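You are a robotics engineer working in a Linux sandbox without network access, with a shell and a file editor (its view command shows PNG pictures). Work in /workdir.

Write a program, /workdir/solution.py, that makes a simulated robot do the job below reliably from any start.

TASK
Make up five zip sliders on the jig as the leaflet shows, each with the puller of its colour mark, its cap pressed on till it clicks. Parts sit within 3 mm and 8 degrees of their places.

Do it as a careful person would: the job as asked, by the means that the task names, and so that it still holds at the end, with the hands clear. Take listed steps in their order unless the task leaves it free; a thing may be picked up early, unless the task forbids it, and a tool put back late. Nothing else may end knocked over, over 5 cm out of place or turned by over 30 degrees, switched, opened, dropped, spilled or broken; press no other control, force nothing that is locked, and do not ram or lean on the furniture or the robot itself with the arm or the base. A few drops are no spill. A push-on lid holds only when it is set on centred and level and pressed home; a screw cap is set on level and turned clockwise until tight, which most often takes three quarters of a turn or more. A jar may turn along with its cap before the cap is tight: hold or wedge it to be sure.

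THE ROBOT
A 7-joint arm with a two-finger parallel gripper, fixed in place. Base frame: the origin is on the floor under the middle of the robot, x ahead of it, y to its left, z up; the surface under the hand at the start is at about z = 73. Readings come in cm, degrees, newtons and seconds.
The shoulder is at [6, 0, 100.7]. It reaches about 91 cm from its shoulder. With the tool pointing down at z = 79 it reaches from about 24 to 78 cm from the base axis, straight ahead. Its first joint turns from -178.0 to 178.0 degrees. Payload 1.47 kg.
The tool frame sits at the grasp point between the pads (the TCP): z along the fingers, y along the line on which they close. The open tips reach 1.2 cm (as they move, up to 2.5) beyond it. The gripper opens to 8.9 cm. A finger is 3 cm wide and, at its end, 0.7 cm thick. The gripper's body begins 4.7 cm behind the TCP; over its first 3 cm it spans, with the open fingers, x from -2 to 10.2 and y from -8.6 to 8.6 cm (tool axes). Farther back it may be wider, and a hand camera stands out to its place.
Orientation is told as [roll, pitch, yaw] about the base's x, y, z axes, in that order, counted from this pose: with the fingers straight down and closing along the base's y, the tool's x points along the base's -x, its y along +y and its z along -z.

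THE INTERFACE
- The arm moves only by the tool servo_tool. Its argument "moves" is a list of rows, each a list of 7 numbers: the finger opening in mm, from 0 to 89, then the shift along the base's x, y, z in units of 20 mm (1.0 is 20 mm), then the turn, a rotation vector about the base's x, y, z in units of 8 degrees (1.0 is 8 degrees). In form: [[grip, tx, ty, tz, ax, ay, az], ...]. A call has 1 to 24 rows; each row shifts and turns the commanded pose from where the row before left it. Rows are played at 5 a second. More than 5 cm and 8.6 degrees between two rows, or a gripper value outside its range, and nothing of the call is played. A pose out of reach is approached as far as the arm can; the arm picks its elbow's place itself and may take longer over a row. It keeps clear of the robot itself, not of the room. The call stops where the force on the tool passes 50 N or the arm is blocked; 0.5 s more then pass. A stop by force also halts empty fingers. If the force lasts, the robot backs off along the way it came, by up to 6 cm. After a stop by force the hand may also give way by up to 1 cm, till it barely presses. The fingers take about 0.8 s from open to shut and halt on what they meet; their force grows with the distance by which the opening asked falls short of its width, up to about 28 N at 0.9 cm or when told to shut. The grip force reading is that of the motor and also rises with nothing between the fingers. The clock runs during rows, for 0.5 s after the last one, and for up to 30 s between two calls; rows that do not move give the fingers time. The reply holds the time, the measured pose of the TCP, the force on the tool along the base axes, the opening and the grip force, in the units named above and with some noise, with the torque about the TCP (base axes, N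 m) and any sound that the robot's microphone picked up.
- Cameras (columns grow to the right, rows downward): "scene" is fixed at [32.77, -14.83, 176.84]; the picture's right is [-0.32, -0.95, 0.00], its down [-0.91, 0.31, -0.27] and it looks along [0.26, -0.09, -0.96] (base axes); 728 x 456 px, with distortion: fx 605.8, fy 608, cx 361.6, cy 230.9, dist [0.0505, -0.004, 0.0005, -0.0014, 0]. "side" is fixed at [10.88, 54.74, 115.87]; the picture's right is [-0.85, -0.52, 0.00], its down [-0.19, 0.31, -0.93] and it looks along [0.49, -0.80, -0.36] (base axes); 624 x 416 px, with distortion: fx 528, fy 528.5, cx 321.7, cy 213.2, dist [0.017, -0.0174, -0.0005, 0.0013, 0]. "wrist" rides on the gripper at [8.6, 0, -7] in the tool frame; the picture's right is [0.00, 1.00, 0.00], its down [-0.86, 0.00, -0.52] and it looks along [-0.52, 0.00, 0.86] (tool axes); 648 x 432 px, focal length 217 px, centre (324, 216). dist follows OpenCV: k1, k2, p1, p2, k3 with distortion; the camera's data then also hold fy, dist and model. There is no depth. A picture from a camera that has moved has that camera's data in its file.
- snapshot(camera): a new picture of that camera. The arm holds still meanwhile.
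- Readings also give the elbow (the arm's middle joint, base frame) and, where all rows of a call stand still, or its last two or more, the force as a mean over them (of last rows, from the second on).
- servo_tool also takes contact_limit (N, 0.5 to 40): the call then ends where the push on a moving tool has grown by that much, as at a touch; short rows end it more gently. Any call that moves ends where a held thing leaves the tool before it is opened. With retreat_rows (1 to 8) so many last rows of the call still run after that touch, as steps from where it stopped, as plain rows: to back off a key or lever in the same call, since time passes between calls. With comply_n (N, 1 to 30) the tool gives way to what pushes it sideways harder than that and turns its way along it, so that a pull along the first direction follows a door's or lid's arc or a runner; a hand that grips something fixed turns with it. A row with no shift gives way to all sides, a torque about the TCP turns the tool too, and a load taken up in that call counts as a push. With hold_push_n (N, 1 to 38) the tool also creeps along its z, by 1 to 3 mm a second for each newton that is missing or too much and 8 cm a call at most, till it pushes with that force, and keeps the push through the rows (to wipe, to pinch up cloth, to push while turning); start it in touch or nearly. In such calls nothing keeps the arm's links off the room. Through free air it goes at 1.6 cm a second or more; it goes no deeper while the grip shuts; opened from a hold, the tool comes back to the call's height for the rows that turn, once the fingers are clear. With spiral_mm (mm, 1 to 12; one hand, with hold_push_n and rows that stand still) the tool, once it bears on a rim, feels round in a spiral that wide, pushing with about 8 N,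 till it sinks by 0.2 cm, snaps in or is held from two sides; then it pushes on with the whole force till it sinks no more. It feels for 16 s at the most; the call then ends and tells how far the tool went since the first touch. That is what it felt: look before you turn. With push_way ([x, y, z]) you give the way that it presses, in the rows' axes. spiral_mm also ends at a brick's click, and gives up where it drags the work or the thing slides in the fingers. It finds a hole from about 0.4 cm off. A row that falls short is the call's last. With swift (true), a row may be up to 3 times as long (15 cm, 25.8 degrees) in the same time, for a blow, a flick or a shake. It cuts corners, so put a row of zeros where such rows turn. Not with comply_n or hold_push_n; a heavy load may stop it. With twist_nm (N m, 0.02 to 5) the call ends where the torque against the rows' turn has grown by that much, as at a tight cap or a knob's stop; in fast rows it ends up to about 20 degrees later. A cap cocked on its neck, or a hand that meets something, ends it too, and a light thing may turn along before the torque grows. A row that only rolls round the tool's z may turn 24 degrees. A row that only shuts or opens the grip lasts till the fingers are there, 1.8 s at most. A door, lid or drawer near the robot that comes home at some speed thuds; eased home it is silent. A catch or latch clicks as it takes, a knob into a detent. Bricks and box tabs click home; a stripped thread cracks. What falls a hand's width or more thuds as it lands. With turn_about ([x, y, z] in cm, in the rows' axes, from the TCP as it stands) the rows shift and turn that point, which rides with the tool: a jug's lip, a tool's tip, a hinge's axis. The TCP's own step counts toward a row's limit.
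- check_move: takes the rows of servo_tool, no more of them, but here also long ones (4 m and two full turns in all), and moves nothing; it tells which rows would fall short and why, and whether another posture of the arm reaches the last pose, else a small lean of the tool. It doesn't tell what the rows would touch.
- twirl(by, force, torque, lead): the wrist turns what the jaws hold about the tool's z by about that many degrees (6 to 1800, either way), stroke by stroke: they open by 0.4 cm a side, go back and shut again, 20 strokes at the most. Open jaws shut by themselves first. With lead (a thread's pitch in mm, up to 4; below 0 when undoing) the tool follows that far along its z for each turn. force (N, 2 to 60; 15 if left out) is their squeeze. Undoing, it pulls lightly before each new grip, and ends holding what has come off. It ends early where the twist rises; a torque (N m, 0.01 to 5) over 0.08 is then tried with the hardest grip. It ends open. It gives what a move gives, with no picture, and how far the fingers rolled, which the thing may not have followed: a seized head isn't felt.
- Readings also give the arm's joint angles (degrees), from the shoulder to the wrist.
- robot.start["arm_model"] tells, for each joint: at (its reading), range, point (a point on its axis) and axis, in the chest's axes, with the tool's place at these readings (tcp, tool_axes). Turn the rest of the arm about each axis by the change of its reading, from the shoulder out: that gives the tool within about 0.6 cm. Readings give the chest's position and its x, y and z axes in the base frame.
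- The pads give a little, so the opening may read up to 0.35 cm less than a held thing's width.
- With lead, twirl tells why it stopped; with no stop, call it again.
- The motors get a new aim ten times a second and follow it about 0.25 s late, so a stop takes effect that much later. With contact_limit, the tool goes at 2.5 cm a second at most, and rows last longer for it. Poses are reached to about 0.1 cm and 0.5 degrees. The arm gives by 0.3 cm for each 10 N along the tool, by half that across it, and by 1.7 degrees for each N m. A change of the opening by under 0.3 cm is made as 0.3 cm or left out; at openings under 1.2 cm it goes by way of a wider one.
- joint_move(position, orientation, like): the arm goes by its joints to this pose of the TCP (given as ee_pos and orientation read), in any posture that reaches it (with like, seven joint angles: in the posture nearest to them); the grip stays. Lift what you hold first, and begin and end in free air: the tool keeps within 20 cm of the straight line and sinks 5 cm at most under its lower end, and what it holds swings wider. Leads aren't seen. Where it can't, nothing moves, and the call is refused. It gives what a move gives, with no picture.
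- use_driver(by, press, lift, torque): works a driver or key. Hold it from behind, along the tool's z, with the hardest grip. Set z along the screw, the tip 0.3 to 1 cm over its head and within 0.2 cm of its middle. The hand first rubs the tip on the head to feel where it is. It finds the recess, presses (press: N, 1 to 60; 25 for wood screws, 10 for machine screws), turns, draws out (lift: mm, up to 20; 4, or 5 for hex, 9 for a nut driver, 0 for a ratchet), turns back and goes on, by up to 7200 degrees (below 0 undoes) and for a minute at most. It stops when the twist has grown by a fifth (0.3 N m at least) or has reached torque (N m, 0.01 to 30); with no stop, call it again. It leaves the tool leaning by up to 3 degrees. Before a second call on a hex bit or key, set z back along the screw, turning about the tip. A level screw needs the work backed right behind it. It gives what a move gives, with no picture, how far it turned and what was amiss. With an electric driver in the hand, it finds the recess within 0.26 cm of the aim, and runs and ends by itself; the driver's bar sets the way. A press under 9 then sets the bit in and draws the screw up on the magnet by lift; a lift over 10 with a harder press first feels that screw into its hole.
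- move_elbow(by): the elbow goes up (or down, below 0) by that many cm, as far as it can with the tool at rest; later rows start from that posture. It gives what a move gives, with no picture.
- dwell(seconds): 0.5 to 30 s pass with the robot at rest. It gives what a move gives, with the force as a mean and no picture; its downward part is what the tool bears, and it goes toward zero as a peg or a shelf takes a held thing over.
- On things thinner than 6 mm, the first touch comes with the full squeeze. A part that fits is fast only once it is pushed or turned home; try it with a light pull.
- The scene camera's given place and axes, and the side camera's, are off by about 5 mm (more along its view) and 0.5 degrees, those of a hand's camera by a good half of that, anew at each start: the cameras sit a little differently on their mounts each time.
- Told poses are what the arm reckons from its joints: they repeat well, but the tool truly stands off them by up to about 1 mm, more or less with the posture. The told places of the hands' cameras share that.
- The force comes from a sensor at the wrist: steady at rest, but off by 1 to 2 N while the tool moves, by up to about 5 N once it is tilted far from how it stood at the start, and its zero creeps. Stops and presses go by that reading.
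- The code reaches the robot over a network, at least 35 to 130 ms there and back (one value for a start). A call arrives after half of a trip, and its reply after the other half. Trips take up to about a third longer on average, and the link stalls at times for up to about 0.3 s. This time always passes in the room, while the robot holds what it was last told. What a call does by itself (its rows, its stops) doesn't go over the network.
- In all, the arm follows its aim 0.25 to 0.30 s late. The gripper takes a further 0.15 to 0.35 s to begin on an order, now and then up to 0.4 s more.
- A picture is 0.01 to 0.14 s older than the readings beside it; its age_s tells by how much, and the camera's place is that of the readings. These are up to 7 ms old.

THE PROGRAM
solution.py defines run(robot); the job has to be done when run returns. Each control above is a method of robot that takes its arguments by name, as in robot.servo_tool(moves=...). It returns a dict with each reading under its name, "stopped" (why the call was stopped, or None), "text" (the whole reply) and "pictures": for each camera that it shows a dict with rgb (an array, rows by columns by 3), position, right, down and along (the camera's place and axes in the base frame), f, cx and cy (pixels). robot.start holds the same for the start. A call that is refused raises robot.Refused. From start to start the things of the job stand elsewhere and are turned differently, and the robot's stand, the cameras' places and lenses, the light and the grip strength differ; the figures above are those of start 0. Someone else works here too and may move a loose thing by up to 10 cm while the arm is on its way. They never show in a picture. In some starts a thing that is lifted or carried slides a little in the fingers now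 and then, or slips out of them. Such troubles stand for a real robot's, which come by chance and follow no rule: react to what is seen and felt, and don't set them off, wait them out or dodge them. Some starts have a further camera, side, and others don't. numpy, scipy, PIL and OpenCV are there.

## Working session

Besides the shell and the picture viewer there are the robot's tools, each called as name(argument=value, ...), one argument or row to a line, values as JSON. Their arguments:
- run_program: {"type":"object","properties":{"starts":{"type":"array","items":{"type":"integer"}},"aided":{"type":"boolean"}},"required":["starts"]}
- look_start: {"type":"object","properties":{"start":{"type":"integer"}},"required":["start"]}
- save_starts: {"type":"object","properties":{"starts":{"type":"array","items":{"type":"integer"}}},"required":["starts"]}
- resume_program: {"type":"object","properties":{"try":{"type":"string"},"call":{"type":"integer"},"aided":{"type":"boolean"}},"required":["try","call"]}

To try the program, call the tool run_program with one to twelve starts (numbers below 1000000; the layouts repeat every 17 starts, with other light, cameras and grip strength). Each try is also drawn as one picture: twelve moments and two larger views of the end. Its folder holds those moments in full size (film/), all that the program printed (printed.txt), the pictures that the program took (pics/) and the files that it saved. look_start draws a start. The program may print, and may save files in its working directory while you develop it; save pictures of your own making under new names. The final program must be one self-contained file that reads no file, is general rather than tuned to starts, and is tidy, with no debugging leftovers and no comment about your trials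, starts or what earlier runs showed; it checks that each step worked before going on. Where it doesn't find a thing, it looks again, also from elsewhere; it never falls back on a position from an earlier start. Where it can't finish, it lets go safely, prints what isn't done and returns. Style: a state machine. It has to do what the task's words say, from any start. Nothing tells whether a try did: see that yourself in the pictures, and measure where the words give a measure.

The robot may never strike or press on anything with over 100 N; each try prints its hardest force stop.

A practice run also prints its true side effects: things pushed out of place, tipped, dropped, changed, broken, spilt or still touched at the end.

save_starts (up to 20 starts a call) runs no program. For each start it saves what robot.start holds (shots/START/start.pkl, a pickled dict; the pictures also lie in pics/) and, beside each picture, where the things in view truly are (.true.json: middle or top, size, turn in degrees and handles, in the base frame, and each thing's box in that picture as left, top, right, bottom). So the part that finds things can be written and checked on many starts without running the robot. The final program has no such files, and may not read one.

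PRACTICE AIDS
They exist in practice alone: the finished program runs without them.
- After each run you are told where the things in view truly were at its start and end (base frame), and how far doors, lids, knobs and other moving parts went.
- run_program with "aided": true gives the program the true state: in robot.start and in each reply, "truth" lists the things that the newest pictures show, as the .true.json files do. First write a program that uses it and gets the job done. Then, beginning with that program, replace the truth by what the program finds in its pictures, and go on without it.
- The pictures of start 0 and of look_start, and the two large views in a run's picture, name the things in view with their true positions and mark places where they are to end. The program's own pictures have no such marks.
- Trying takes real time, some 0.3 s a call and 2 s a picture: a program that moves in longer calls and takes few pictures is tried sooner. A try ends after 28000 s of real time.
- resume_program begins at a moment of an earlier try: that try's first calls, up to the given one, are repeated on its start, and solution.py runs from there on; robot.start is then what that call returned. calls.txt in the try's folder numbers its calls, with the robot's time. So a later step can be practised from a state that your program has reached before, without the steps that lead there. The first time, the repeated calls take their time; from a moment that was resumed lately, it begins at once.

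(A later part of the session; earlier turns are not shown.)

```bash
cd /workdir; cat src/a_head.py src/e_bench.py
```

```text
"""Make up five zip sliders on the jig, in the leaflet's order: sliders, pullers, caps.

Everything is found with the wrist camera, which is first calibrated on the jig. Lengths are
in cm and angles in degrees; a pose is a 4 x 4 matrix in the base frame.
"""
import copy
import enum
import itertools
import math
from dataclasses import dataclass, field

import cv2
import numpy as np
from scipy.spatial.transform import Rotation

# The bench. The jig's frame lies in the middle of its plate's top, with x toward the bar.
TABLE_Z = 73.0
BOARD_HALF, BOARD_HEIGHT = (13.0, 37.5), 0.9
PLATE_HALF, PLATE_HEIGHT = (6.5, 14.5), 0.8
BAR_FRONT, BAR_REAR, BAR_HEIGHT = 1.35, 3.7, 1.0
TONGUE_TIP, TONGUE_HALF, TONGUE_HEIGHT = -0.74, 0.7, 0.67
MARK_X, MARK_HALF = (-6.30, -5.02), 1.574
STATION_Y = [5.627 * k for k in (2, 1, 0, -1, -2)]
RAIL_X, RAIL_Y, RAIL_HALF, RAIL_HEIGHT = (-9.0, -5.37, 2.0, 5.6), -27.0, (0.3, 9.2), 0.7
LEAFLET_HALF, LEAFLET_FOOT, LEAFLET_SLOPE = 21.0, 0.62, 1.73

# The parts. Each has its frame in the middle of its underside, with x toward the bar.
KINDS = ('slider', 'puller', 'cap')
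HALF = {'slider': (1.6, 1.25), 'puller': (2.65, 0.8), 'cap': (1.23, 0.52)}
HEIGHT = {'slider': 1.0, 'puller': 0.4, 'cap': 0.9}
LUG_X, LUG_TOP = (0.70, -0.62), 1.8
WINDOW_X, HOLE_X = -1.73, 2.0
SLIDER_X = BAR_FRONT - HALF['slider'][0]
STAGE_X = -3.9
SEAT = {'slider': (SLIDER_X, 0.0, 0.0),
        'puller': (SLIDER_X + LUG_X[0] - WINDOW_X, 0.0, HEIGHT['slider']),
        'cap': (SLIDER_X + np.mean(LUG_X), 0.0, HEIGHT['slider'] + HEIGHT['puller'])}

# The hand, in the tool's frame.
TIP = 2.48
PAD_HALF = 1.5
CAMERA = np.array([8.6, 0.0, -7.0])
WIDE_OPEN = 8.9
ROLL_PITCH = 62
HEADROOM = 1.0
SHOULDER = np.array([6.0, 0.0, 100.7])
UPPER_ARM, FOREARM, FOREARM_DIP, ARM_REACH = 29.77, 35.12, 12.75, 63.5
WRIST_BEHIND, WRIST_ASIDE, WRIST_BEND, WRIST_TURN = 24.7, 7.6, 17, 170

UP = np.array([0.0, 0.0, 1.0])


# ---------------------------------------------------------------- geometry

def turn(axis, degrees):
    return Rotation.from_euler(axis, degrees, degrees=True).as_matrix()


def spin(vector):
    """The rotation about a vector by its length in degrees."""
    return Rotation.from_rotvec(vector, degrees=True).as_matrix()


def pose(place=(0.0, 0.0, 0.0), rotation=None):
    result = np.eye(4)
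    result[:3, 3] = place
    if rotation is not None:
        result[:3, :3] = rotation
    return result


def inverse(frame):
    return pose(-frame[:3, 3] @ frame[:3, :3], frame[:3, :3].T)


def carry(frame, points):
    """Points given in a frame, in the axes that the frame itself is given in."""
    return np.asarray(points, float) @ frame[:3, :3].T + frame[:3, 3]


def unit(vectors):
    vectors = np.asarray(vectors, float)
    return vectors / (np.linalg.norm(vectors, axis=-1, keepdims=True) + 1e-12)


def angle(a, b):
    return math.degrees(math.acos(np.clip(unit(a) @ unit(b), -1.0, 1.0)))


def align(a, b):
    """The least rotation that brings direction a onto direction b."""
    return spin(unit(np.cross(a, b)) * angle(a, b))


def heading(vector):
    return math.degrees(math.atan2(vector[1], vector[0]))


def wrap(degrees):
    return (degrees + 180.0) % 360.0 - 180.0


def bearing(place):
    """The direction in which the arm points to reach a place."""
    return heading(np.asarray(place[:2]) - SHOULDER[:2])


def apart(a, b):
    return math.hypot(a[0] - b[0], a[1] - b[1])


def distance(a, b):
    """How far two poses differ, with ten degrees counting as a centimetre."""
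    turned = Rotation.from_matrix(a[:3, :3] @ b[:3, :3].T).magnitude()
    return max(np.linalg.norm(a[:3, 3] - b[:3, 3]), math.degrees(turned) / 10)


def lattice(*axes):
    return np.stack(np.meshgrid(*axes, indexing='ij'), -1).reshape(-1, len(axes)).astype(float)


def hand_down(facing, pitch=0.0):
    """The tool pointing down with its camera toward a heading; pitch raises the camera."""
    return turn('z', facing) @ turn('y', -pitch) @ np.diag([1.0, -1.0, -1.0])


@dataclass
class Bench:
    """Where the fixtures stand, and so how high the ground is at any place."""
    jig: np.ndarray
    board: np.ndarray
    leaflet: np.ndarray
    fitted: list = field(default_factory=lambda: [{} for _ in STATION_Y])

    def station(self, number):
        return self.jig @ pose((0, STATION_Y[number], 0))

    def missing(self):
        """The parts still to be fitted, as (kind, station), in the leaflet's order."""
        return [(kind, k) for kind in KINDS for k, parts in enumerate(self.fitted) if kind not in parts]

    def tongue_in(self, fit):
        """The number of the station whose tongue is inside a slider, or None."""
        for number, parts in enumerate(self.fitted):
            place = inverse(self.station(number)) @ fit.place
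            if (fit.kind == 'slider' and not parts and fit.upright and abs(heading(place[:3, 0])) < 25
                    and TONGUE_TIP - HALF['slider'][0] < place[0, 3] < 0 and abs(place[1, 3]) < 0.7):
                return number
        return None

    def marks(self):
        return self.jig @ pose((MARK_X[0], 0, 0)), MARK_X[1] - MARK_X[0], PLATE_HALF[1]

    def fitted_blocks(self, number, kinds=KINDS):
        """The boxes round the parts on a station, whose poses are kept in the station's frame."""
        return [(self.station(number) @ place @ pose((0, 0, HEIGHT[kind])), *HALF[kind])
                for kind, place in self.fitted[number].items() if kind in kinds]

    def assemblies(self):
        lugs = [(self.station(k) @ parts['slider'] @ pose((0, 0, LUG_TOP)), 1.0, 0.25)
                for k, parts in enumerate(self.fitted) if 'slider' in parts]
        return [block for k in range(len(STATION_Y)) for block in self.fitted_blocks(k)] + lugs

    def tongues(self):
        tongue = pose(((BAR_FRONT + TONGUE_TIP) / 2, 0, TONGUE_HEIGHT))
        return [(self.station(k) @ tongue, (BAR_FRONT - TONGUE_TIP) / 2, TONGUE_HALF)
                for k in range(len(STATION_Y))]

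    def blocks(self):
        """Boxes as (frame on the top face, half length, half width)."""
        bar = self.jig @ pose(((BAR_FRONT + BAR_REAR) / 2, 0, BAR_HEIGHT))
        return ([(self.board, *BOARD_HALF), (self.jig, *PLATE_HALF),
                 (bar, (BAR_REAR - BAR_FRONT) / 2, PLATE_HALF[1]), *self.tongues()]
                + [(self.board @ pose((x, RAIL_Y, RAIL_HEIGHT)), *RAIL_HALF) for x in RAIL_X])

    def bare(self, view):
        """A picture with the tongues and the fitted parts left out."""
        return view.without(self.tongues(), TONGUE_HEIGHT, 0.2).without(self.assemblies(), 1.0, 0.25)

    def height(self, points, margin=0.0, extra=()):
        points = np.asarray(points, float)
        top = np.full(points.shape[:-1], self.board[2, 3] - BOARD_HEIGHT)
        local = carry(inverse(self.leaflet), points)
        behind = local[..., 0] + margin
        top = np.where((behind > 0) & (abs(local[..., 1]) < LEAFLET_HALF + 0.3 + margin),
                       top + LEAFLET_FOOT + 0.1 + LEAFLET_SLOPE * np.minimum(behind, 16), top)
        plan = points[..., :2].reshape(-1, 2)
        middle, spread = (plan.min(0) + plan.max(0)) / 2, np.linalg.norm(np.ptp(plan, axis=0)) / 2
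        for block in [*self.blocks(), *extra]:
            if within(block, middle, spread + margin):
                top = np.where(within(block, points, margin), np.maximum(top, block[0][2, 3]), top)
        return top


def within(block, points, margin=0.0):
    frame, half_x, half_y = block
    local = (points[..., :2] - frame[:2, 3]) @ frame[:2, :2]
    return (abs(local[..., 0]) < half_x + margin) & (abs(local[..., 1]) < half_y + margin)


def ground_picture(view, bench, region, scale):
    """A region as seen from above: its places, their colours, and where the ground is in view."""
    grid = plan_grid(*region, scale)
    grid[..., 2] = np.minimum(bench.height(grid), bench.jig[2, 3] + BAR_HEIGHT)
    rgb, seen = view.flatten(grid)
    behind, beside, _ = np.moveaxis(carry(inverse(bench.leaflet), grid), -1, 0)
    seen &= (behind < -0.5) | (abs(beside) > 40 + 1.5 * behind)
    return grid, cv2.GaussianBlur(rgb, (0, 0), 0.8), seen


def ground_colours(bench, grid, colour, seen):
    """The usual colours of the board and of the mat, as far as they are in view."""
    board, plate = (within(block, grid) for block in bench.blocks()[:2])
    return [np.median(colour[side], 0) for side in (seen & board & ~plate, seen & ~board)
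            if side.sum() > 500]


def spots(view, grid, mask, scale, areas):
    """The patches of a mask as (place, area), taken to stand a little above the ground.

    The areas are the least and the most for one part; a larger patch is two or three that touch.
    """
    mask = cv2.morphologyEx(np.uint8(mask), cv2.MORPH_OPEN, disc(3))
    found = []
    for blob in blobs(cv2.morphologyEx(mask, cv2.MORPH_CLOSE, disc(5)), areas[0] * scale ** 2):
        points = grid[blob]
        count = math.ceil(len(points) / scale ** 2 / areas[1])
        if count <= 3:
            for piece in np.array_split(points[np.argsort(points @ long_axis(points)[0][:3, 0])], count):
                place = piece.mean(0)
                found.append((place + (view.eye - place) * 0.9 / (view.eye[2] - place[2]),
                              len(piece) / scale ** 2))
    return found


def metal_spots(view, bench, region, ignore):
    """Patches of bare metal on the mat, the board or the jig."""
    scale = 8
    grid, rgb, seen = ground_picture(bench.bare(view), bench, region, scale)
    _, plate, bar = bench.blocks()[:3]
    for block in ignore:
        seen &= ~within(block, grid, 0.7)
    shine, colour = np.log(np.minimum(rgb[..., 0], rgb[..., 2]) + 12), chroma(rgb)
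    behind_bar = within(bar, grid + (view.eye - grid) * (bar[0][2, 3] - grid[..., 2:])
                        / (view.eye[2] - grid[..., 2:]), 0.4)
    metal = seen & ~within(plate, grid, 0.7) & ~behind_bar
    for usual in ground_colours(bench, grid, colour, seen):
        metal &= colour @ usual < 0.62 * usual @ usual
    metal &= cv2.morphologyEx(shine, cv2.MORPH_TOPHAT, disc(3.6 * scale)) > 0.2
    for face in (within(plate, grid, -0.3) & ~within(bar, grid, 0.7), within(bar, grid, -0.3)):
        plain = face & seen & ~within(bench.marks(), grid, 0.3)
        floor = cv2.erode(np.where(plain, shine, 9).astype(np.float32), disc(3.2 * scale))
        floor = cv2.dilate(np.where(plain, floor, 0).astype(np.float32), disc(3.6 * scale))
        metal |= face & seen & (floor > 0) & (shine > floor + 0.35)
        if plain.any():
            tint = colour - np.median(colour[plain], 0)
            metal |= plain & (tint[..., 1] > 0.14) & (tint[..., 0] < 0.05)
    return spots(view, grid, metal, scale, (0.45, 13))


def colour_of(points, views):
    """The colour at some places, from the view in which glare washes it out least."""
    seen = [view.flatten(points[None]) for view in views]
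    return max((np.median(chroma(rgb[clear]), 0) for rgb, clear in seen if clear.mean() > 0.5),
               key=np.linalg.norm, default=np.zeros(2))


def mark_colours(views, bench):
    patch = lattice(np.mean(MARK_X) + np.linspace(-0.3, 0.3, 3), np.linspace(-1, 1, 5), [0])
    return np.array([colour_of(carry(bench.station(k), patch), views) for k in range(len(STATION_Y))])


def likest(colour, marks):
    """Which mark a colour is most like, by hue."""
    return np.argmax(unit(colour * (2.5, 1)) @ unit(marks * (2.5, 1)).T, -1)


def puller_spots(view, bench, region, marks, number):
    """Patches of one mark's colour, other than the mark itself."""
    scale = 6
    grid, rgb, seen = ground_picture(view, bench, region, scale)
    colour = chroma(rgb)
    mask = seen & (likest(colour, marks) == number) & (rgb.max(2) > 30)
    mask &= ~within((bench.station(number) @ pose((np.mean(MARK_X), 0, 0)), 0.9, 1.9), grid)
    for usual in [np.zeros(2), *ground_colours(bench, grid, colour, seen)]:
        gap = marks[number] - usual
        mask &= (colour - usual) @ gap > 0.4 * gap @ gap
    return spots(view, grid, mask, scale, (2.0, 18))


# ---------------------------------------------------------------- a close look at a part

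@dataclass
class Fit:
    kind: str
    place: np.ndarray
    flat: bool
    merit: float
    match: float

    @property
    def middle(self):
        return carry(self.place, (0, 0, HEIGHT[self.kind] / 2))

    @property
    def upright(self):
        return self.flat and self.place[2, 2] > 0.9

    def block(self):
        points = carry(self.place, BODIES[self.kind])
        frame, length, width = long_axis(points)
        frame[2, 3] = points[:, 2].max()
        return frame, length / 2, width / 2


# How a part may lie on level ground, with the span of headings that then look different.
WAYS_TO_LIE = {'slider': [(np.eye(3), 360), (turn('x', 180), 360)]
               + [(turn('xy', (side * roll, pitch)), 360) for side in (1, -1)
                  for roll, pitch in ((90, 9), (143, 5))]
               + [(turn('y', pitch), 360) for pitch in (90, -90, 138, -138)],
               'puller': [(np.eye(3), 360)],
               'cap': [(np.eye(3), 180), (turn('x', 180), 180), (turn('y', 90), 90)]}


def resting(kind, rotation, middle, ground):
    """The pose of a part with its middle over a place and its lowest point on the ground."""
    points = BODIES[kind] @ rotation.T
    return pose((*(middle[:2] - (points.min(0) + points.max(0))[:2] / 2), ground - points[:, 2].min()),
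                rotation)


def stances(kind, near, bench):
    """How a part may rest near a place, as (lean, height of the ground, freedom of the fit)."""
    ring = np.array([turn('z', a)[:, 0] for a in range(0, 360, 15)])
    around = np.concatenate([near + share * ring * (3.0 if kind == 'puller' else 1.9)
                             for share in (0.5, 1.0)])
    ground = np.minimum(bench.height(around, 0, bench.assemblies()), bench.jig[2, 3] + 2.5)
    levels = np.unique(ground.round(2))
    found = [(np.eye(3), level, LEVEL) for level in levels]
    if len(levels) > 1:
        hinge = unit(np.cross((ground - ground.mean()) @ (around - near), UP))
        found += [(spin(hinge * tilt), levels[0], ANY_POSE)
                  for tilt in ((10, 20) if kind == 'puller' else (16, 30, 44))]
        found += [(spin(hinge * 10), level, ANY_POSE) for level in levels[1:-1]]
    return found


def slopes(view, kind):
    """Which way the picture brightens at each pixel, scaled to under one."""
    image = np.log(view.metal + 12) if kind != 'puller' else -np.linalg.norm(chroma(view.rgb), axis=2)
    slope = np.stack(np.gradient(cv2.GaussianBlur(image, (0, 0), 1.6))[::-1], -1)
    return slope / (np.linalg.norm(slope, axis=2, keepdims=True) + 0.05)


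def locate(kind, near, views, bench):
    """The pose of a part near a place: a coarse search of ways to rest, the best then refined."""
    shape = SHAPES[kind]
    shifts = lattice(*[np.linspace(-1.35, 1.35, 19)] * 2, [0])
    views = [bench.bare(view) for view in views]
    images = [(view, slopes(view, kind), view.project(near + shifts) - view.project(near))
              for view in views]

    def best_shift(guess):
        score = np.zeros(len(shifts))
        for view, slope, move in images:
            pixels, normals, shiny, plain = view.expect(shape, guess)
            weight = plain if kind == 'puller' else shiny
            lit = abs(weight) > 0.02
            if lit.any():
                rise = (view.sample(slope, pixels[lit] + move[:, None]) * normals[lit]).sum(2)
                score += (abs(rise) if kind == 'puller' else rise) @ weight[lit] - 0.2 * abs(weight).sum()
        return score.max(), pose(shifts[score.argmax()]) @ guess

    guesses = []
    for (lying, span), (lean, level, freedom) in itertools.product(WAYS_TO_LIE[kind],
                                                                   stances(kind, near, bench)):
        turns = [best_shift(resting(kind, lean @ turn('z', yaw) @ lying, near, level))
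                 for yaw in range(0, span, 6 if kind == 'puller' else 12)]
        turns.sort(key=lambda guess: -guess[0])
        guesses += [(score, guess, freedom) for score, guess in turns[:4 if kind == 'puller' else 2]]
    least = max(guess[0] for guess in guesses)
    fits = []
    for score, guess, freedom in guesses:
        if score >= least - 0.5 * abs(least):
            flat = freedom != ANY_POSE and (kind != 'slider' or guess[2, 2] > 0.99)
            place = refine(shape, guess, views, LEVEL if flat else ANY_POSE)
            shown, expected = support(shape, place, views)
            merit = shown - 0.4 * expected + flat * max(0.7, 0.08 * expected)
            fits.append(Fit(kind, place, flat, merit, shown / expected))
    return max(fits, key=lambda fit: fit.merit)


def hollowness(place, side, views):
    """How much darker the upper half of a cap's side wall is than the lower: high if it is open."""
    outward = place[:3, 1] * side
    view = max(views, key=lambda view: unit(view.eye - place[:3, 3]) @ outward)
    wall = lattice(np.linspace(0.15, 0.8, 14), [HALF['cap'][1] * side], np.linspace(-0.7, 0.7, 12))
    rgb, _ = view.flatten(carry(place, wall[:, ::-1]).reshape(14, 12, 3))
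    light = np.log(rgb.mean((1, 2)) + 8)
    return (np.maximum.accumulate(light) - light).max()
```

```bash
cd /workdir; cat src/f_plan.py src/g_hand.py
```

```text
# ---------------------------------------------------------------- planning for the hand

def attitude(frame):
    """A tool's facing, kept within half a turn of the arm's bearing, and its lean as a vector."""
    lean = unit(np.cross(-UP, frame[:3, 2])) * angle(-UP, frame[:3, 2])
    ahead = bearing(frame[:3, 3])
    return ahead + wrap(heading(spin(-lean) @ frame[:3, 0]) - ahead), lean


def path(start, end, step):
    """Poses along a straight line, turning the way that the wrist can."""
    (facing_a, lean_a), (facing_b, lean_b) = attitude(start), attitude(end)
    shift = end[:3, 3] - start[:3, 3]
    sweep = abs(facing_b - facing_a) + np.linalg.norm(lean_b - lean_a)
    count = max(1, math.ceil(max(np.linalg.norm(shift) / step, sweep / 8.2)))
    return [pose(start[:3, 3] + shift * share, spin(lean_a + (lean_b - lean_a) * share)
                 @ hand_down(facing_a + (facing_b - facing_a) * share))
            for share in np.linspace(0, 1, count + 1)]


def raised(frame, by):
    return pose((0, 0, by)) @ frame


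def reachable(frame):
    """Whether the arm gets to a pose with its elbow up and its wrist neither straight nor flipped."""
    way = frame[:3, 2]
    flange = frame[:3, 3] - WRIST_BEHIND * way - SHOULDER
    outward = forearm = unit(flange * (1, 1, 0))
    for _ in range(3):
        aside = unit(forearm - way * (forearm @ way))
        reach = flange - WRIST_ASIDE * aside
        span = np.linalg.norm(reach)
        if span < 20 or aside @ outward < 0.1:
            return False
        corner = math.acos(min(1.0, (FOREARM ** 2 + span ** 2 - UPPER_ARM ** 2) / (2 * FOREARM * span)))
        slope = math.asin(reach[2] / span) - corner - math.radians(FOREARM_DIP)
        forearm = unit(reach * (1, 1, 0)) * math.cos(slope) + UP * math.sin(slope)
    roll = attitude(frame)[0] - bearing(frame[:3, 3])
    roll += wrap(-heading([frame[:3, 0] @ aside, frame[:3, 0] @ np.cross(way, aside)]) - roll)
    return span < ARM_REACH and angle(forearm, way) > WRIST_BEND and abs(roll) < WRIST_TURN


def finger_points(opening):
    tip, inner = tip_length(opening), opening / 2
    across = np.linspace(-PAD_HALF, PAD_HALF, 7)
    finger = np.vstack([lattice(across, inner + np.array([0, 0.35, 0.7]), [tip]),
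                        lattice(across[::3], [inner, inner + 0.7], [tip - 0.6]),
                        lattice(across[::3], [inner + 1.35], [tip - 1.4])])
    return np.vstack([finger, finger * (1, -1, 1)])


def hand_points(opening):
    """Points on the outside of the fingers, knuckles, body, camera and wrist."""
    knuckle = max(5.3, opening / 2 + 4.2)
    return np.vstack([finger_points(opening),
                      lattice([-1.6, 1.6], np.array([-1, 1]) * (opening / 2 + 2.2), [-1.0]),
                      lattice([-2.5, 0, 2.5], np.linspace(-knuckle, knuckle, 9), [-3.7]),
                      lattice([6, 8.5, 11], [-2.5, 0, 2.5], [-4.8, -9]),
                      lattice([-5.5], np.linspace(-3, 3, 5), [-8, -10, -12]),
                      lattice([-5, 0, 5], [-5, 0, 5], [-12, -16, -20, -25])])


def clearance(points, bench, obstacles, margin=0.4):
    """How far points stay above the bench and the parts on it."""
    return (points[..., 2] - bench.height(points, margin, [*bench.assemblies(), *obstacles])).min(-1)


def route(start, goal, points, bench, obstacles):
    """The ends of the lowest way across, over two poses, on which the hand's points stay clear."""
    level = min(start[2, 3], goal[2, 3])
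    while True:
        ends = [raised(frame, max(0, level - frame[2, 3])) for frame in (start, goal)]
        swept = np.concatenate([carry(frame, points) for frame in path(*ends, 1.0)])
        lack = HEADROOM - clearance(swept, bench, obstacles, 0.9)
        if lack <= 0:
            return ends
        level += max(lack, 0.3)


def viewpoint(target, offset, facing, pitch, bench, obstacles):
    """A clear pose in reach with the camera at about an offset, along the facing, from a target."""
    outward, across, _ = turn('z', bearing(target)).T
    for lean, shift in ((0, 0), (8, 0), (-6, 1.5), (8, -1), (-12, 3), (16, -1), (-18, 5), (16, -3), (24, -3),
                        (-24, 7), (24, -6)):
        rotation = spin(-lean * across) @ hand_down(facing, pitch)
        eye = target + turn('z', facing) @ offset + shift * outward
        frame = pose(eye - rotation @ CAMERA, rotation)
        room = clearance(carry(frame, hand_points(WIDE_OPEN)), bench, obstacles, 0.9)
        frame = raised(frame, max(0, HEADROOM + 0.1 - room))
        if reachable(frame):
            break
    return frame


@dataclass(eq=False)
class Grip:
    """A way to take a part: the part's axis along which the pads close, and what they bear on."""
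    axis: int
    width: float
    section: np.ndarray
    deepest: float
    cost: float = 0.0

    def face(self, side):
        return self.section + np.eye(3)[self.axis] * side * self.width / 2


BY_LUGS = Grip(1, 0.48, lattice(np.add.outer(LUG_X, [-0.15, 0.15]).ravel(), [0],
                                np.linspace(1.15, 1.65, 6)), 0.3)
BY_WAIST = Grip(1, 2.5, lattice([-0.8, -0.56, -0.32], [0], np.linspace(0.1, 0.9, 7)), 0.35, 0.3)
BY_LENGTH = Grip(0, 3.2, lattice([0], [-0.3, 0, 0.3], np.linspace(0.1, 0.9, 7)), 0.35, 0.6)
BY_FACES = Grip(2, LUG_TOP, lattice(LUG_X, [-0.15, 0, 0.15], [LUG_TOP / 2]), 0.4, 0.8)
BY_EDGES = Grip(1, 1.6, lattice(np.linspace(-1.2, 1.2, 5), [0], np.linspace(0.1, 0.37, 5)), 0.17)
BY_HEAD, BY_TAIL = (Grip(1, 1.6, BY_EDGES.section * (0.4, 1, 1) + (x, 0, 0), 0.17, 0.8) for x in (-1.7, 1.7))
BY_TIPS = Grip(0, 5.3, lattice([0], [-0.35, 0, 0.35], np.linspace(0.1, 0.37, 5)), 0.17, 1.0)
BY_SIDES = Grip(1, 1.0, lattice(np.linspace(-1, 1, 5), [0], np.linspace(0.1, 0.7, 7)), 0.22)
BY_ENDS = Grip(0, 2.44, lattice([0], [-0.3, 0, 0.3], np.linspace(0.1, 0.8, 8)), 0.35, 0.3)
GRIPS = {'slider': [BY_LUGS, BY_WAIST, BY_LENGTH, BY_FACES],
         'puller': [BY_EDGES, BY_HEAD, BY_TAIL, BY_TIPS],
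         'cap': [BY_SIDES, BY_ENDS]}


@dataclass
class Grasp:
    grip: Grip
    frame: np.ndarray
    opening: float

    @property
    def before(self):
        return self.frame @ pose((0, 0, -2.2))


def grasp_along(fit, grip, rotation, room, slides, bench, obstacles):
    """The best place for the hand at one attitude, as (cost, grasp); None if there is none."""
    middle = carry(fit.place, grip.section.mean(0))
    faces = [carry(fit.place, grip.face(side)) for side in (1, -1)]
    bulk = np.vstack(faces) if grip is BY_LUGS else carry(fit.place, BODIES[fit.kind])
    opening = max(2 * abs((bulk - middle) @ rotation[:, 1]).max() + room, 1.3)
    offsets = lattice(slides, [0], grip.deepest - np.arange(0, 0.55, 0.05))
    tip = tip_length(grip.width)
    places = middle + (offsets - (0, 0, tip)) @ rotation.T
    points = places[:, None] + np.vstack([finger_points(grip.width), finger_points(opening)]) @ rotation.T
    free = clearance(points, bench, obstacles, room / 8) > 0.055
    if grip is BY_LUGS:
        local = carry(inverse(fit.place), points)
        over = (abs(local[..., :2]) < np.add(HALF['slider'], 0.2)).all(-1)
        free &= ~(over & (local[..., 2] < HEIGHT['slider'] + 0.09)).any(1)
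    share = np.ones(len(places))
    for face in faces:
        local = (face - places[:, None]) @ rotation
        on_pad = (abs(local[..., 0]) < PAD_HALF - 0.05) & (local[..., 2] < tip - 0.1)
        share = np.minimum(share, on_pad.mean(1))
    costs = 3 * (1 - share) + 0.25 * abs(offsets[:, 0]) + 0.3 * (grip.deepest - offsets[:, 2])
    costs[~free | (share < 0.25)] = np.inf
    body = hand_points(opening)[len(finger_points(opening)):]
    for k in np.argsort(costs)[:min(4, np.isfinite(costs).sum())]:
        grasp = Grasp(grip, pose(places[k], rotation), opening)
        if all(reachable(frame) and clearance(carry(frame, body), bench, obstacles) > 0.5
               and clearance(carry(frame, finger_points(opening)), bench, obstacles, room / 8) > 0
               for frame in (grasp.frame, grasp.before)):
            return costs[k], grasp
    return None


def best_grasp(fit, options, bench, obstacles):
    """The cheapest of (cost, grip, rotation, room between the pads, slides along them)."""
    best, least = None, np.inf
    for cost, grip, rotation, room, slides in sorted(options, key=lambda option: option[0]):
        if cost < least and reachable(pose(fit.middle - (TIP + 1) * rotation[:, 2], rotation)):
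            found = grasp_along(fit, grip, rotation, room, slides, bench, obstacles)
            if found and cost + found[0] < least:
                least, best = cost + found[0], found[1]
    return best


def fitting_grasp(fit, bench, obstacles):
    """A level grasp of an upright part, from which it can go straight onto the jig."""
    facing = heading(fit.place[:3, 0])
    facings = [facing, facing + 180] if fit.kind == 'cap' else [facing]
    options = [(abs(wrap(f - bearing(fit.middle))) / 300 + 0.5 / room, GRIPS[fit.kind][0], hand_down(f),
                room, [0, -0.3, 0.3]) for f in facings for room in (1.2, 0.8)]
    return best_grasp(fit, options, bench, obstacles)


def moving_grasp(fit, bench, obstacles, shunned):
    """Any grasp good enough to carry a part to a clear place, unlike the shunned ones if it can be."""

    def options(pitches, skews, twists, rooms, slides):
        for grip, sense in itertools.product(GRIPS[fit.kind], (1, -1)):
            closing = fit.place[:3, grip.axis] * sense
            if abs(closing[2]) > 0.7:
                continue
            facing = heading(np.cross(UP, closing))
            square = hand_down(facing) @ turn('x', -math.degrees(math.asin(closing[2])))
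            turns = lattice(skews, pitches, twists)
            for (skew, _, twist), rotation in zip(turns, square @ turn('XYZ', turns)):
                way = rotation[:, 2]
                askew = math.degrees(math.acos(min(1.0, abs(way @ fit.place[:3, :3]).max())))
                cost = ((skew / 16) ** 2 + (twist / 16) ** 2 + (askew / 40) ** 2 + (angle(way, -UP) / 45) ** 2
                        + abs(wrap(facing - bearing(fit.middle))) / 300 + grip.cost
                        + sum(2 * (old.grip is grip) + (angle(old.frame[:3, 2], way) < 6) for old in shunned))
                yield from ((cost + 0.6 / room, grip, rotation, room, slides) for room in rooms)

    coarse = options(range(-24, 41, 8), range(-30, 31, 10), range(-24, 25, 12), (1.2, 0.7),
                     np.linspace(-1.5, 1.5, 9))
    fine = options(range(-24, 41, 4), (0,), range(-36, 37, 2), (0.5,), np.linspace(-1.5, 1.5, 31))
    return best_grasp(fit, coarse, bench, obstacles) or best_grasp(fit, fine, bench, obstacles)


def rolling_grasp(fit, underside, bench, obstacles):
    """A grasp near the pads' rear corner; pitching the hand then turns a part's underside down."""
    options = []
    for grip, sense in itertools.product(GRIPS[fit.kind], (1, -1)):
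        closing = fit.place[:3, grip.axis] * sense
        forward = np.cross(closing, UP)
        if grip is BY_LUGS or max(abs(closing[2]), abs(closing @ underside), forward @ underside) > 0.35:
            continue
        facing = heading(forward)
        best = np.clip(ROLL_PITCH + 24 - angle(underside, -UP), -24, -4)
        for pitch in np.arange(best, 1, 6):
            rotation = hand_down(facing, pitch) @ turn('x', math.degrees(math.asin(closing[2])))
            cost = (pitch - best) / 20 + grip.axis + abs(wrap(facing - bearing(fit.middle))) / 300
            options.append((cost, grip, rotation, 1.2, [1.0] if fit.kind == 'cap' else [0.6, 0.9]))
    return best_grasp(fit, options, bench, obstacles)


def dragging_stroke(fit, bench, obstacles):
    """The poses between which shut fingers, pressed on its top, draw a part into the open; or None."""
    body = carry(fit.place, BODIES[fit.kind][::3])
    floor, height = body[:, 2].min(), body[:, 2].max()
    top = np.r_[body[body[:, 2] > height - 0.15, :2].mean(0), height]
    shifts = np.array([[turn('z', a) @ (length, 0, 0) for length in np.arange(0.6, 10, 0.4)]
                       for a in range(0, 360, 10)])
    around = fit.middle + shifts[:, :, None] + lattice(*[np.linspace(-2.7, 2.7, 7)] * 2, [0])
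    room = (abs(bench.height(around, 0, [*bench.assemblies(), *obstacles]) - floor) < 0.25).mean(2)
    merit = room - 0.02 * abs(np.linalg.norm(shifts, axis=2) - 4)
    lack = (min(clearance(body, bench, obstacles, -0.25), 0)
            - clearance(body + shifts[:, :, None], bench, obstacles, -0.25))
    merit -= 2 * np.maximum.accumulate(np.maximum(lack - 0.1, 0), 1)
    best, stroke = 0.0, None
    for by, slide in itertools.product((0, 30, -30, 60, -60, 90, -90), (0, -0.7, 0.7, -1.4, 1.4)):
        start = pose(top, hand_down(bearing(top) + by)) @ pose((slide, 0, -TIP))
        hand = carry(start, hand_points(0))
        if reachable(start) and clearance(hand, bench, obstacles, 0.1) > 0.05:
            free = clearance(hand + shifts[:, :, None], bench, obstacles, 0.1) > 0.05
            merits = np.where(np.minimum.accumulate(free, 1), merit - 0.1 * abs(slide), 0)[:, 4:]
            end = pose(shifts[:, 4:].reshape(-1, 3)[merits.argmax()]) @ start
            if merits.max() > best and reachable(end):
                best, stroke = merits.max(), (start, end)
    return stroke


def clear_places(near, bench, obstacles):
    """Level places with room all round and in easy reach: the nearest first, and the mat last."""
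    places = plan_grid(bench.board, BOARD_HALF[0] + 10, BOARD_HALF[1] + 8, 0.5).reshape(-1, 3)
    reach = np.linalg.norm(places[:, :2] - SHOULDER[:2], axis=1)
    places = places[(reach > 38) & (reach < 60)]
    around = places[:, None] + lattice(*[np.linspace(-4.5, 4.5, 10)] * 2, [0])
    ground = bench.height(around, 0.2, [*bench.assemblies(), *obstacles])
    places[:, 2] = ground.max(1)
    level = (np.ptp(ground, axis=1) < 0.05) & (places[:, 2] < bench.board[2, 3] + 0.05)
    return sorted(places[level], key=lambda place: apart(place, near) - 15 * place[2])


def putting_pose(held, rolling, near, bench, obstacles):
    """The pose in which the hand sets a held part down at a clear place, flat or rolled over."""
    part = carry(held.offset, BODIES[held.kind])
    fingers = finger_points(held.grasp.grip.width)
    up = max((side * held.offset[:3, k] for k in range(3) for side in (1, -1)
              if k != held.grasp.grip.axis), key=lambda way: way @ held.grasp.frame[2, :3])
    level = math.degrees(math.atan2(up[0], -up[2]))

    def fall(pitch):
        heights = [(points @ hand_down(0, pitch)[2]).min() for points in (part, fingers)]
        return max(heights[0] - heights[1], 0) + abs(pitch - level) / 60

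    pitch = ROLL_PITCH if rolling else min(np.clip(np.arange(-24, 25, 4) + level, -25, 45), key=fall)
    for place in clear_places(near, bench, obstacles):
        ahead = bearing(place)

        def awkward(facing):
            off = wrap(heading(hand_down(facing, pitch) @ held.offset[:3, 0]) - ahead)
            return (facing - ahead) ** 2 + 1.2 * (wrap(2 * off) / 2 if held.kind == 'cap' else off) ** 2

        facings = ahead + (np.array([-90, 90]) if rolling else np.arange(-100, 101, 10))
        for facing in sorted(facings, key=awkward):
            rotation = hand_down(facing, pitch)
            lowest = (np.vstack([part, fingers]) @ rotation[2]).min()
            middle = rotation @ part.mean(0)
            frame = pose(place - (middle[0], middle[1], lowest), rotation)
            body = hand_points(held.grasp.opening)[len(fingers):]
            if reachable(frame) and clearance(carry(frame, body), bench, obstacles) > 0.5:
                return frame
    return None


# ---------------------------------------------------------------- the hand

class Setback(Exception):
    """A step did not work out."""


@dataclass
class Held:
    """A part in the fingers: its pose in the tool's frame and the opening that it keeps."""
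    kind: str
    grasp: Grasp
    offset: np.ndarray
    width: float


class Hand:
    """The arm, the gripper and the wrist camera, with what they last reported."""

    STILL = np.zeros(6)

    def __init__(self, robot):
        self.robot = robot
        self.mount = np.eye(4)
        self.aim = WIDE_OPEN
        self.held = None
        self.snapped = False
        self.note(robot.start)
        self.commanded = self.frame

    def note(self, reply):
        self.frame = pose(reply['ee_pos'], turn('xyz', reply['orientation']) @ hand_down(180))
        self.opening, self.joints = reply['opening'], reply['joint angles']
        self.snapped |= any(sound in str(reply.get('heard')) for sound in ('snap', 'click'))
        return reply['stopped']

    def play(self, rows, **options):
        """Play rows of a shift and a turn; tells whether a touch that was asked for ended them."""
        for first in range(0, len(rows), 24):
            moves = [[10.0 * self.aim, *(row / (2, 2, 2, 8, 8, 8)).tolist()]
                     for row in rows[first:first + 24]]
            stopped = self.note(self.robot.servo_tool(moves=moves, **options))
            if self.held and self.opening < 0.5 * self.held.width:
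                kind, self.held, self.commanded = self.held.kind, None, self.frame
                raise Setback(f'the {kind} slipped out of the fingers')
            if stopped and options:
                return True
            if stopped:
                self.commanded = self.frame
                raise Setback(stopped)
        return False

    def move(self, goal, step=4.0, rest=0, **options):
        start, self.commanded = self.commanded, goal
        frames = path(start, goal, step)
        rows = [np.r_[b[:3, 3] - a[:3, 3],
                      Rotation.from_matrix(b[:3, :3] @ a[:3, :3].T).as_rotvec(degrees=True)]
                for a, b in zip(frames, frames[1:])]
        touched = self.play(rows + [self.STILL] * rest, **options)
        if touched:
            way = unit(goal[:3, 3] - start[:3, 3])
            self.commanded = pose(way * (way @ (self.frame - goal)[:3, 3])) @ goal
        return touched

    def go(self, goal, tolerance=0.3):
        """Go straight to a pose and correct what is left; the arm's own scatter only by half."""
        for attempt in range(4):
            miss = distance(self.frame, goal)
            if miss < tolerance and distance(self.commanded, goal) < 0.2:
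                return
            if attempt:
                frames = path(self.commanded, self.frame, miss / 4)
                self.commanded = frames[-1 if miss > 0.25 else len(frames) // 2]
            self.move(goal, rest=1)
        if distance(self.frame, goal) > 0.5:
            self.commanded = self.frame
            raise Setback('a pose is out of reach')

    def feel(self, goal, step, force):
        """Creep toward a pose; tells whether something was met on the way."""
        return self.move(goal, step, contact_limit=force)

    def jaws(self, opening):
        self.aim = min(opening, WIDE_OPEN)
        if abs(self.opening - self.aim) > 0.12:
            self.play([self.STILL] * 2)

    def take(self, kind, grasp, place):
        """Shut the fingers on a part that lies at a pose, and reckon how it then sits in them."""
        self.jaws(0.0)
        if not 0.6 * grasp.grip.width < self.opening < grasp.opening - 0.15:
            raise Setback(f'the fingers did not shut on the {kind}')
        offset = inverse(self.frame) @ place
        middle = carry(offset, grasp.grip.section.mean(0)) * (1, 0, 1)
        closing = offset[:3, grasp.grip.axis]
        rotation = align(closing * np.sign(closing[1]), (0, 1, 0)) @ offset[:3, :3]
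        if kind == 'cap' and rotation[0, 0] < -0.9:
            rotation = rotation @ turn('z', 180)
        offset = pose(middle - rotation @ grasp.grip.section.mean(0), rotation)
        self.held = Held(kind, grasp, offset, self.opening)

    def release(self, opening):
        self.held = None
        self.jaws(opening)

    def press(self, force):
        """Push along the tool with a force."""
        self.play([self.STILL] * 12, hold_push_n=force)
        self.commanded = raised(self.commanded, self.frame[2, 3] - self.commanded[2, 3])

    def stroke(self, shift, force):
        """Slide the finger tips along while they press on something."""
        self.move(pose(shift) @ self.commanded, 0.5, hold_push_n=force)
        self.commanded = self.frame

    def points(self, opening):
        """The outside of the hand, as it is and at another opening, and of what it holds."""
        points = [hand_points(self.opening), hand_points(opening)]
        if self.held:
            points.append(carry(self.held.offset, BODIES[self.held.kind][::5]))
        return np.vstack(points)

    def twisted(self):
        """Whether the elbow has wandered far aside or the wrist has flipped."""
        return abs(self.joints[2]) > 45 or abs(self.joints[4]) > 100 or self.joints[5] < 5

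    def unfold(self):
        """Draw up and back, then take the working posture: elbow up and the camera outward."""
        ahead = bearing(self.frame[:3, 3])
        place = SHOULDER + turn('z', ahead) @ (39, 0, 1)
        if self.frame[2, 3] < place[2] - 8:
            self.move(raised(self.commanded, 6))
            self.move(pose(place, self.frame[:3, :3]))
        self.note(self.robot.joint_move(position=place.tolist(), orientation=[0, 0, wrap(ahead + 180)],
                                        like=[ahead, 0, 0, 105, 0, 70, 0]))
        self.commanded = self.frame

    def look(self):
        picture = self.robot.snapshot(camera='wrist')['pictures']['wrist']
        return View(picture, self.frame, self.opening, self.mount)
```

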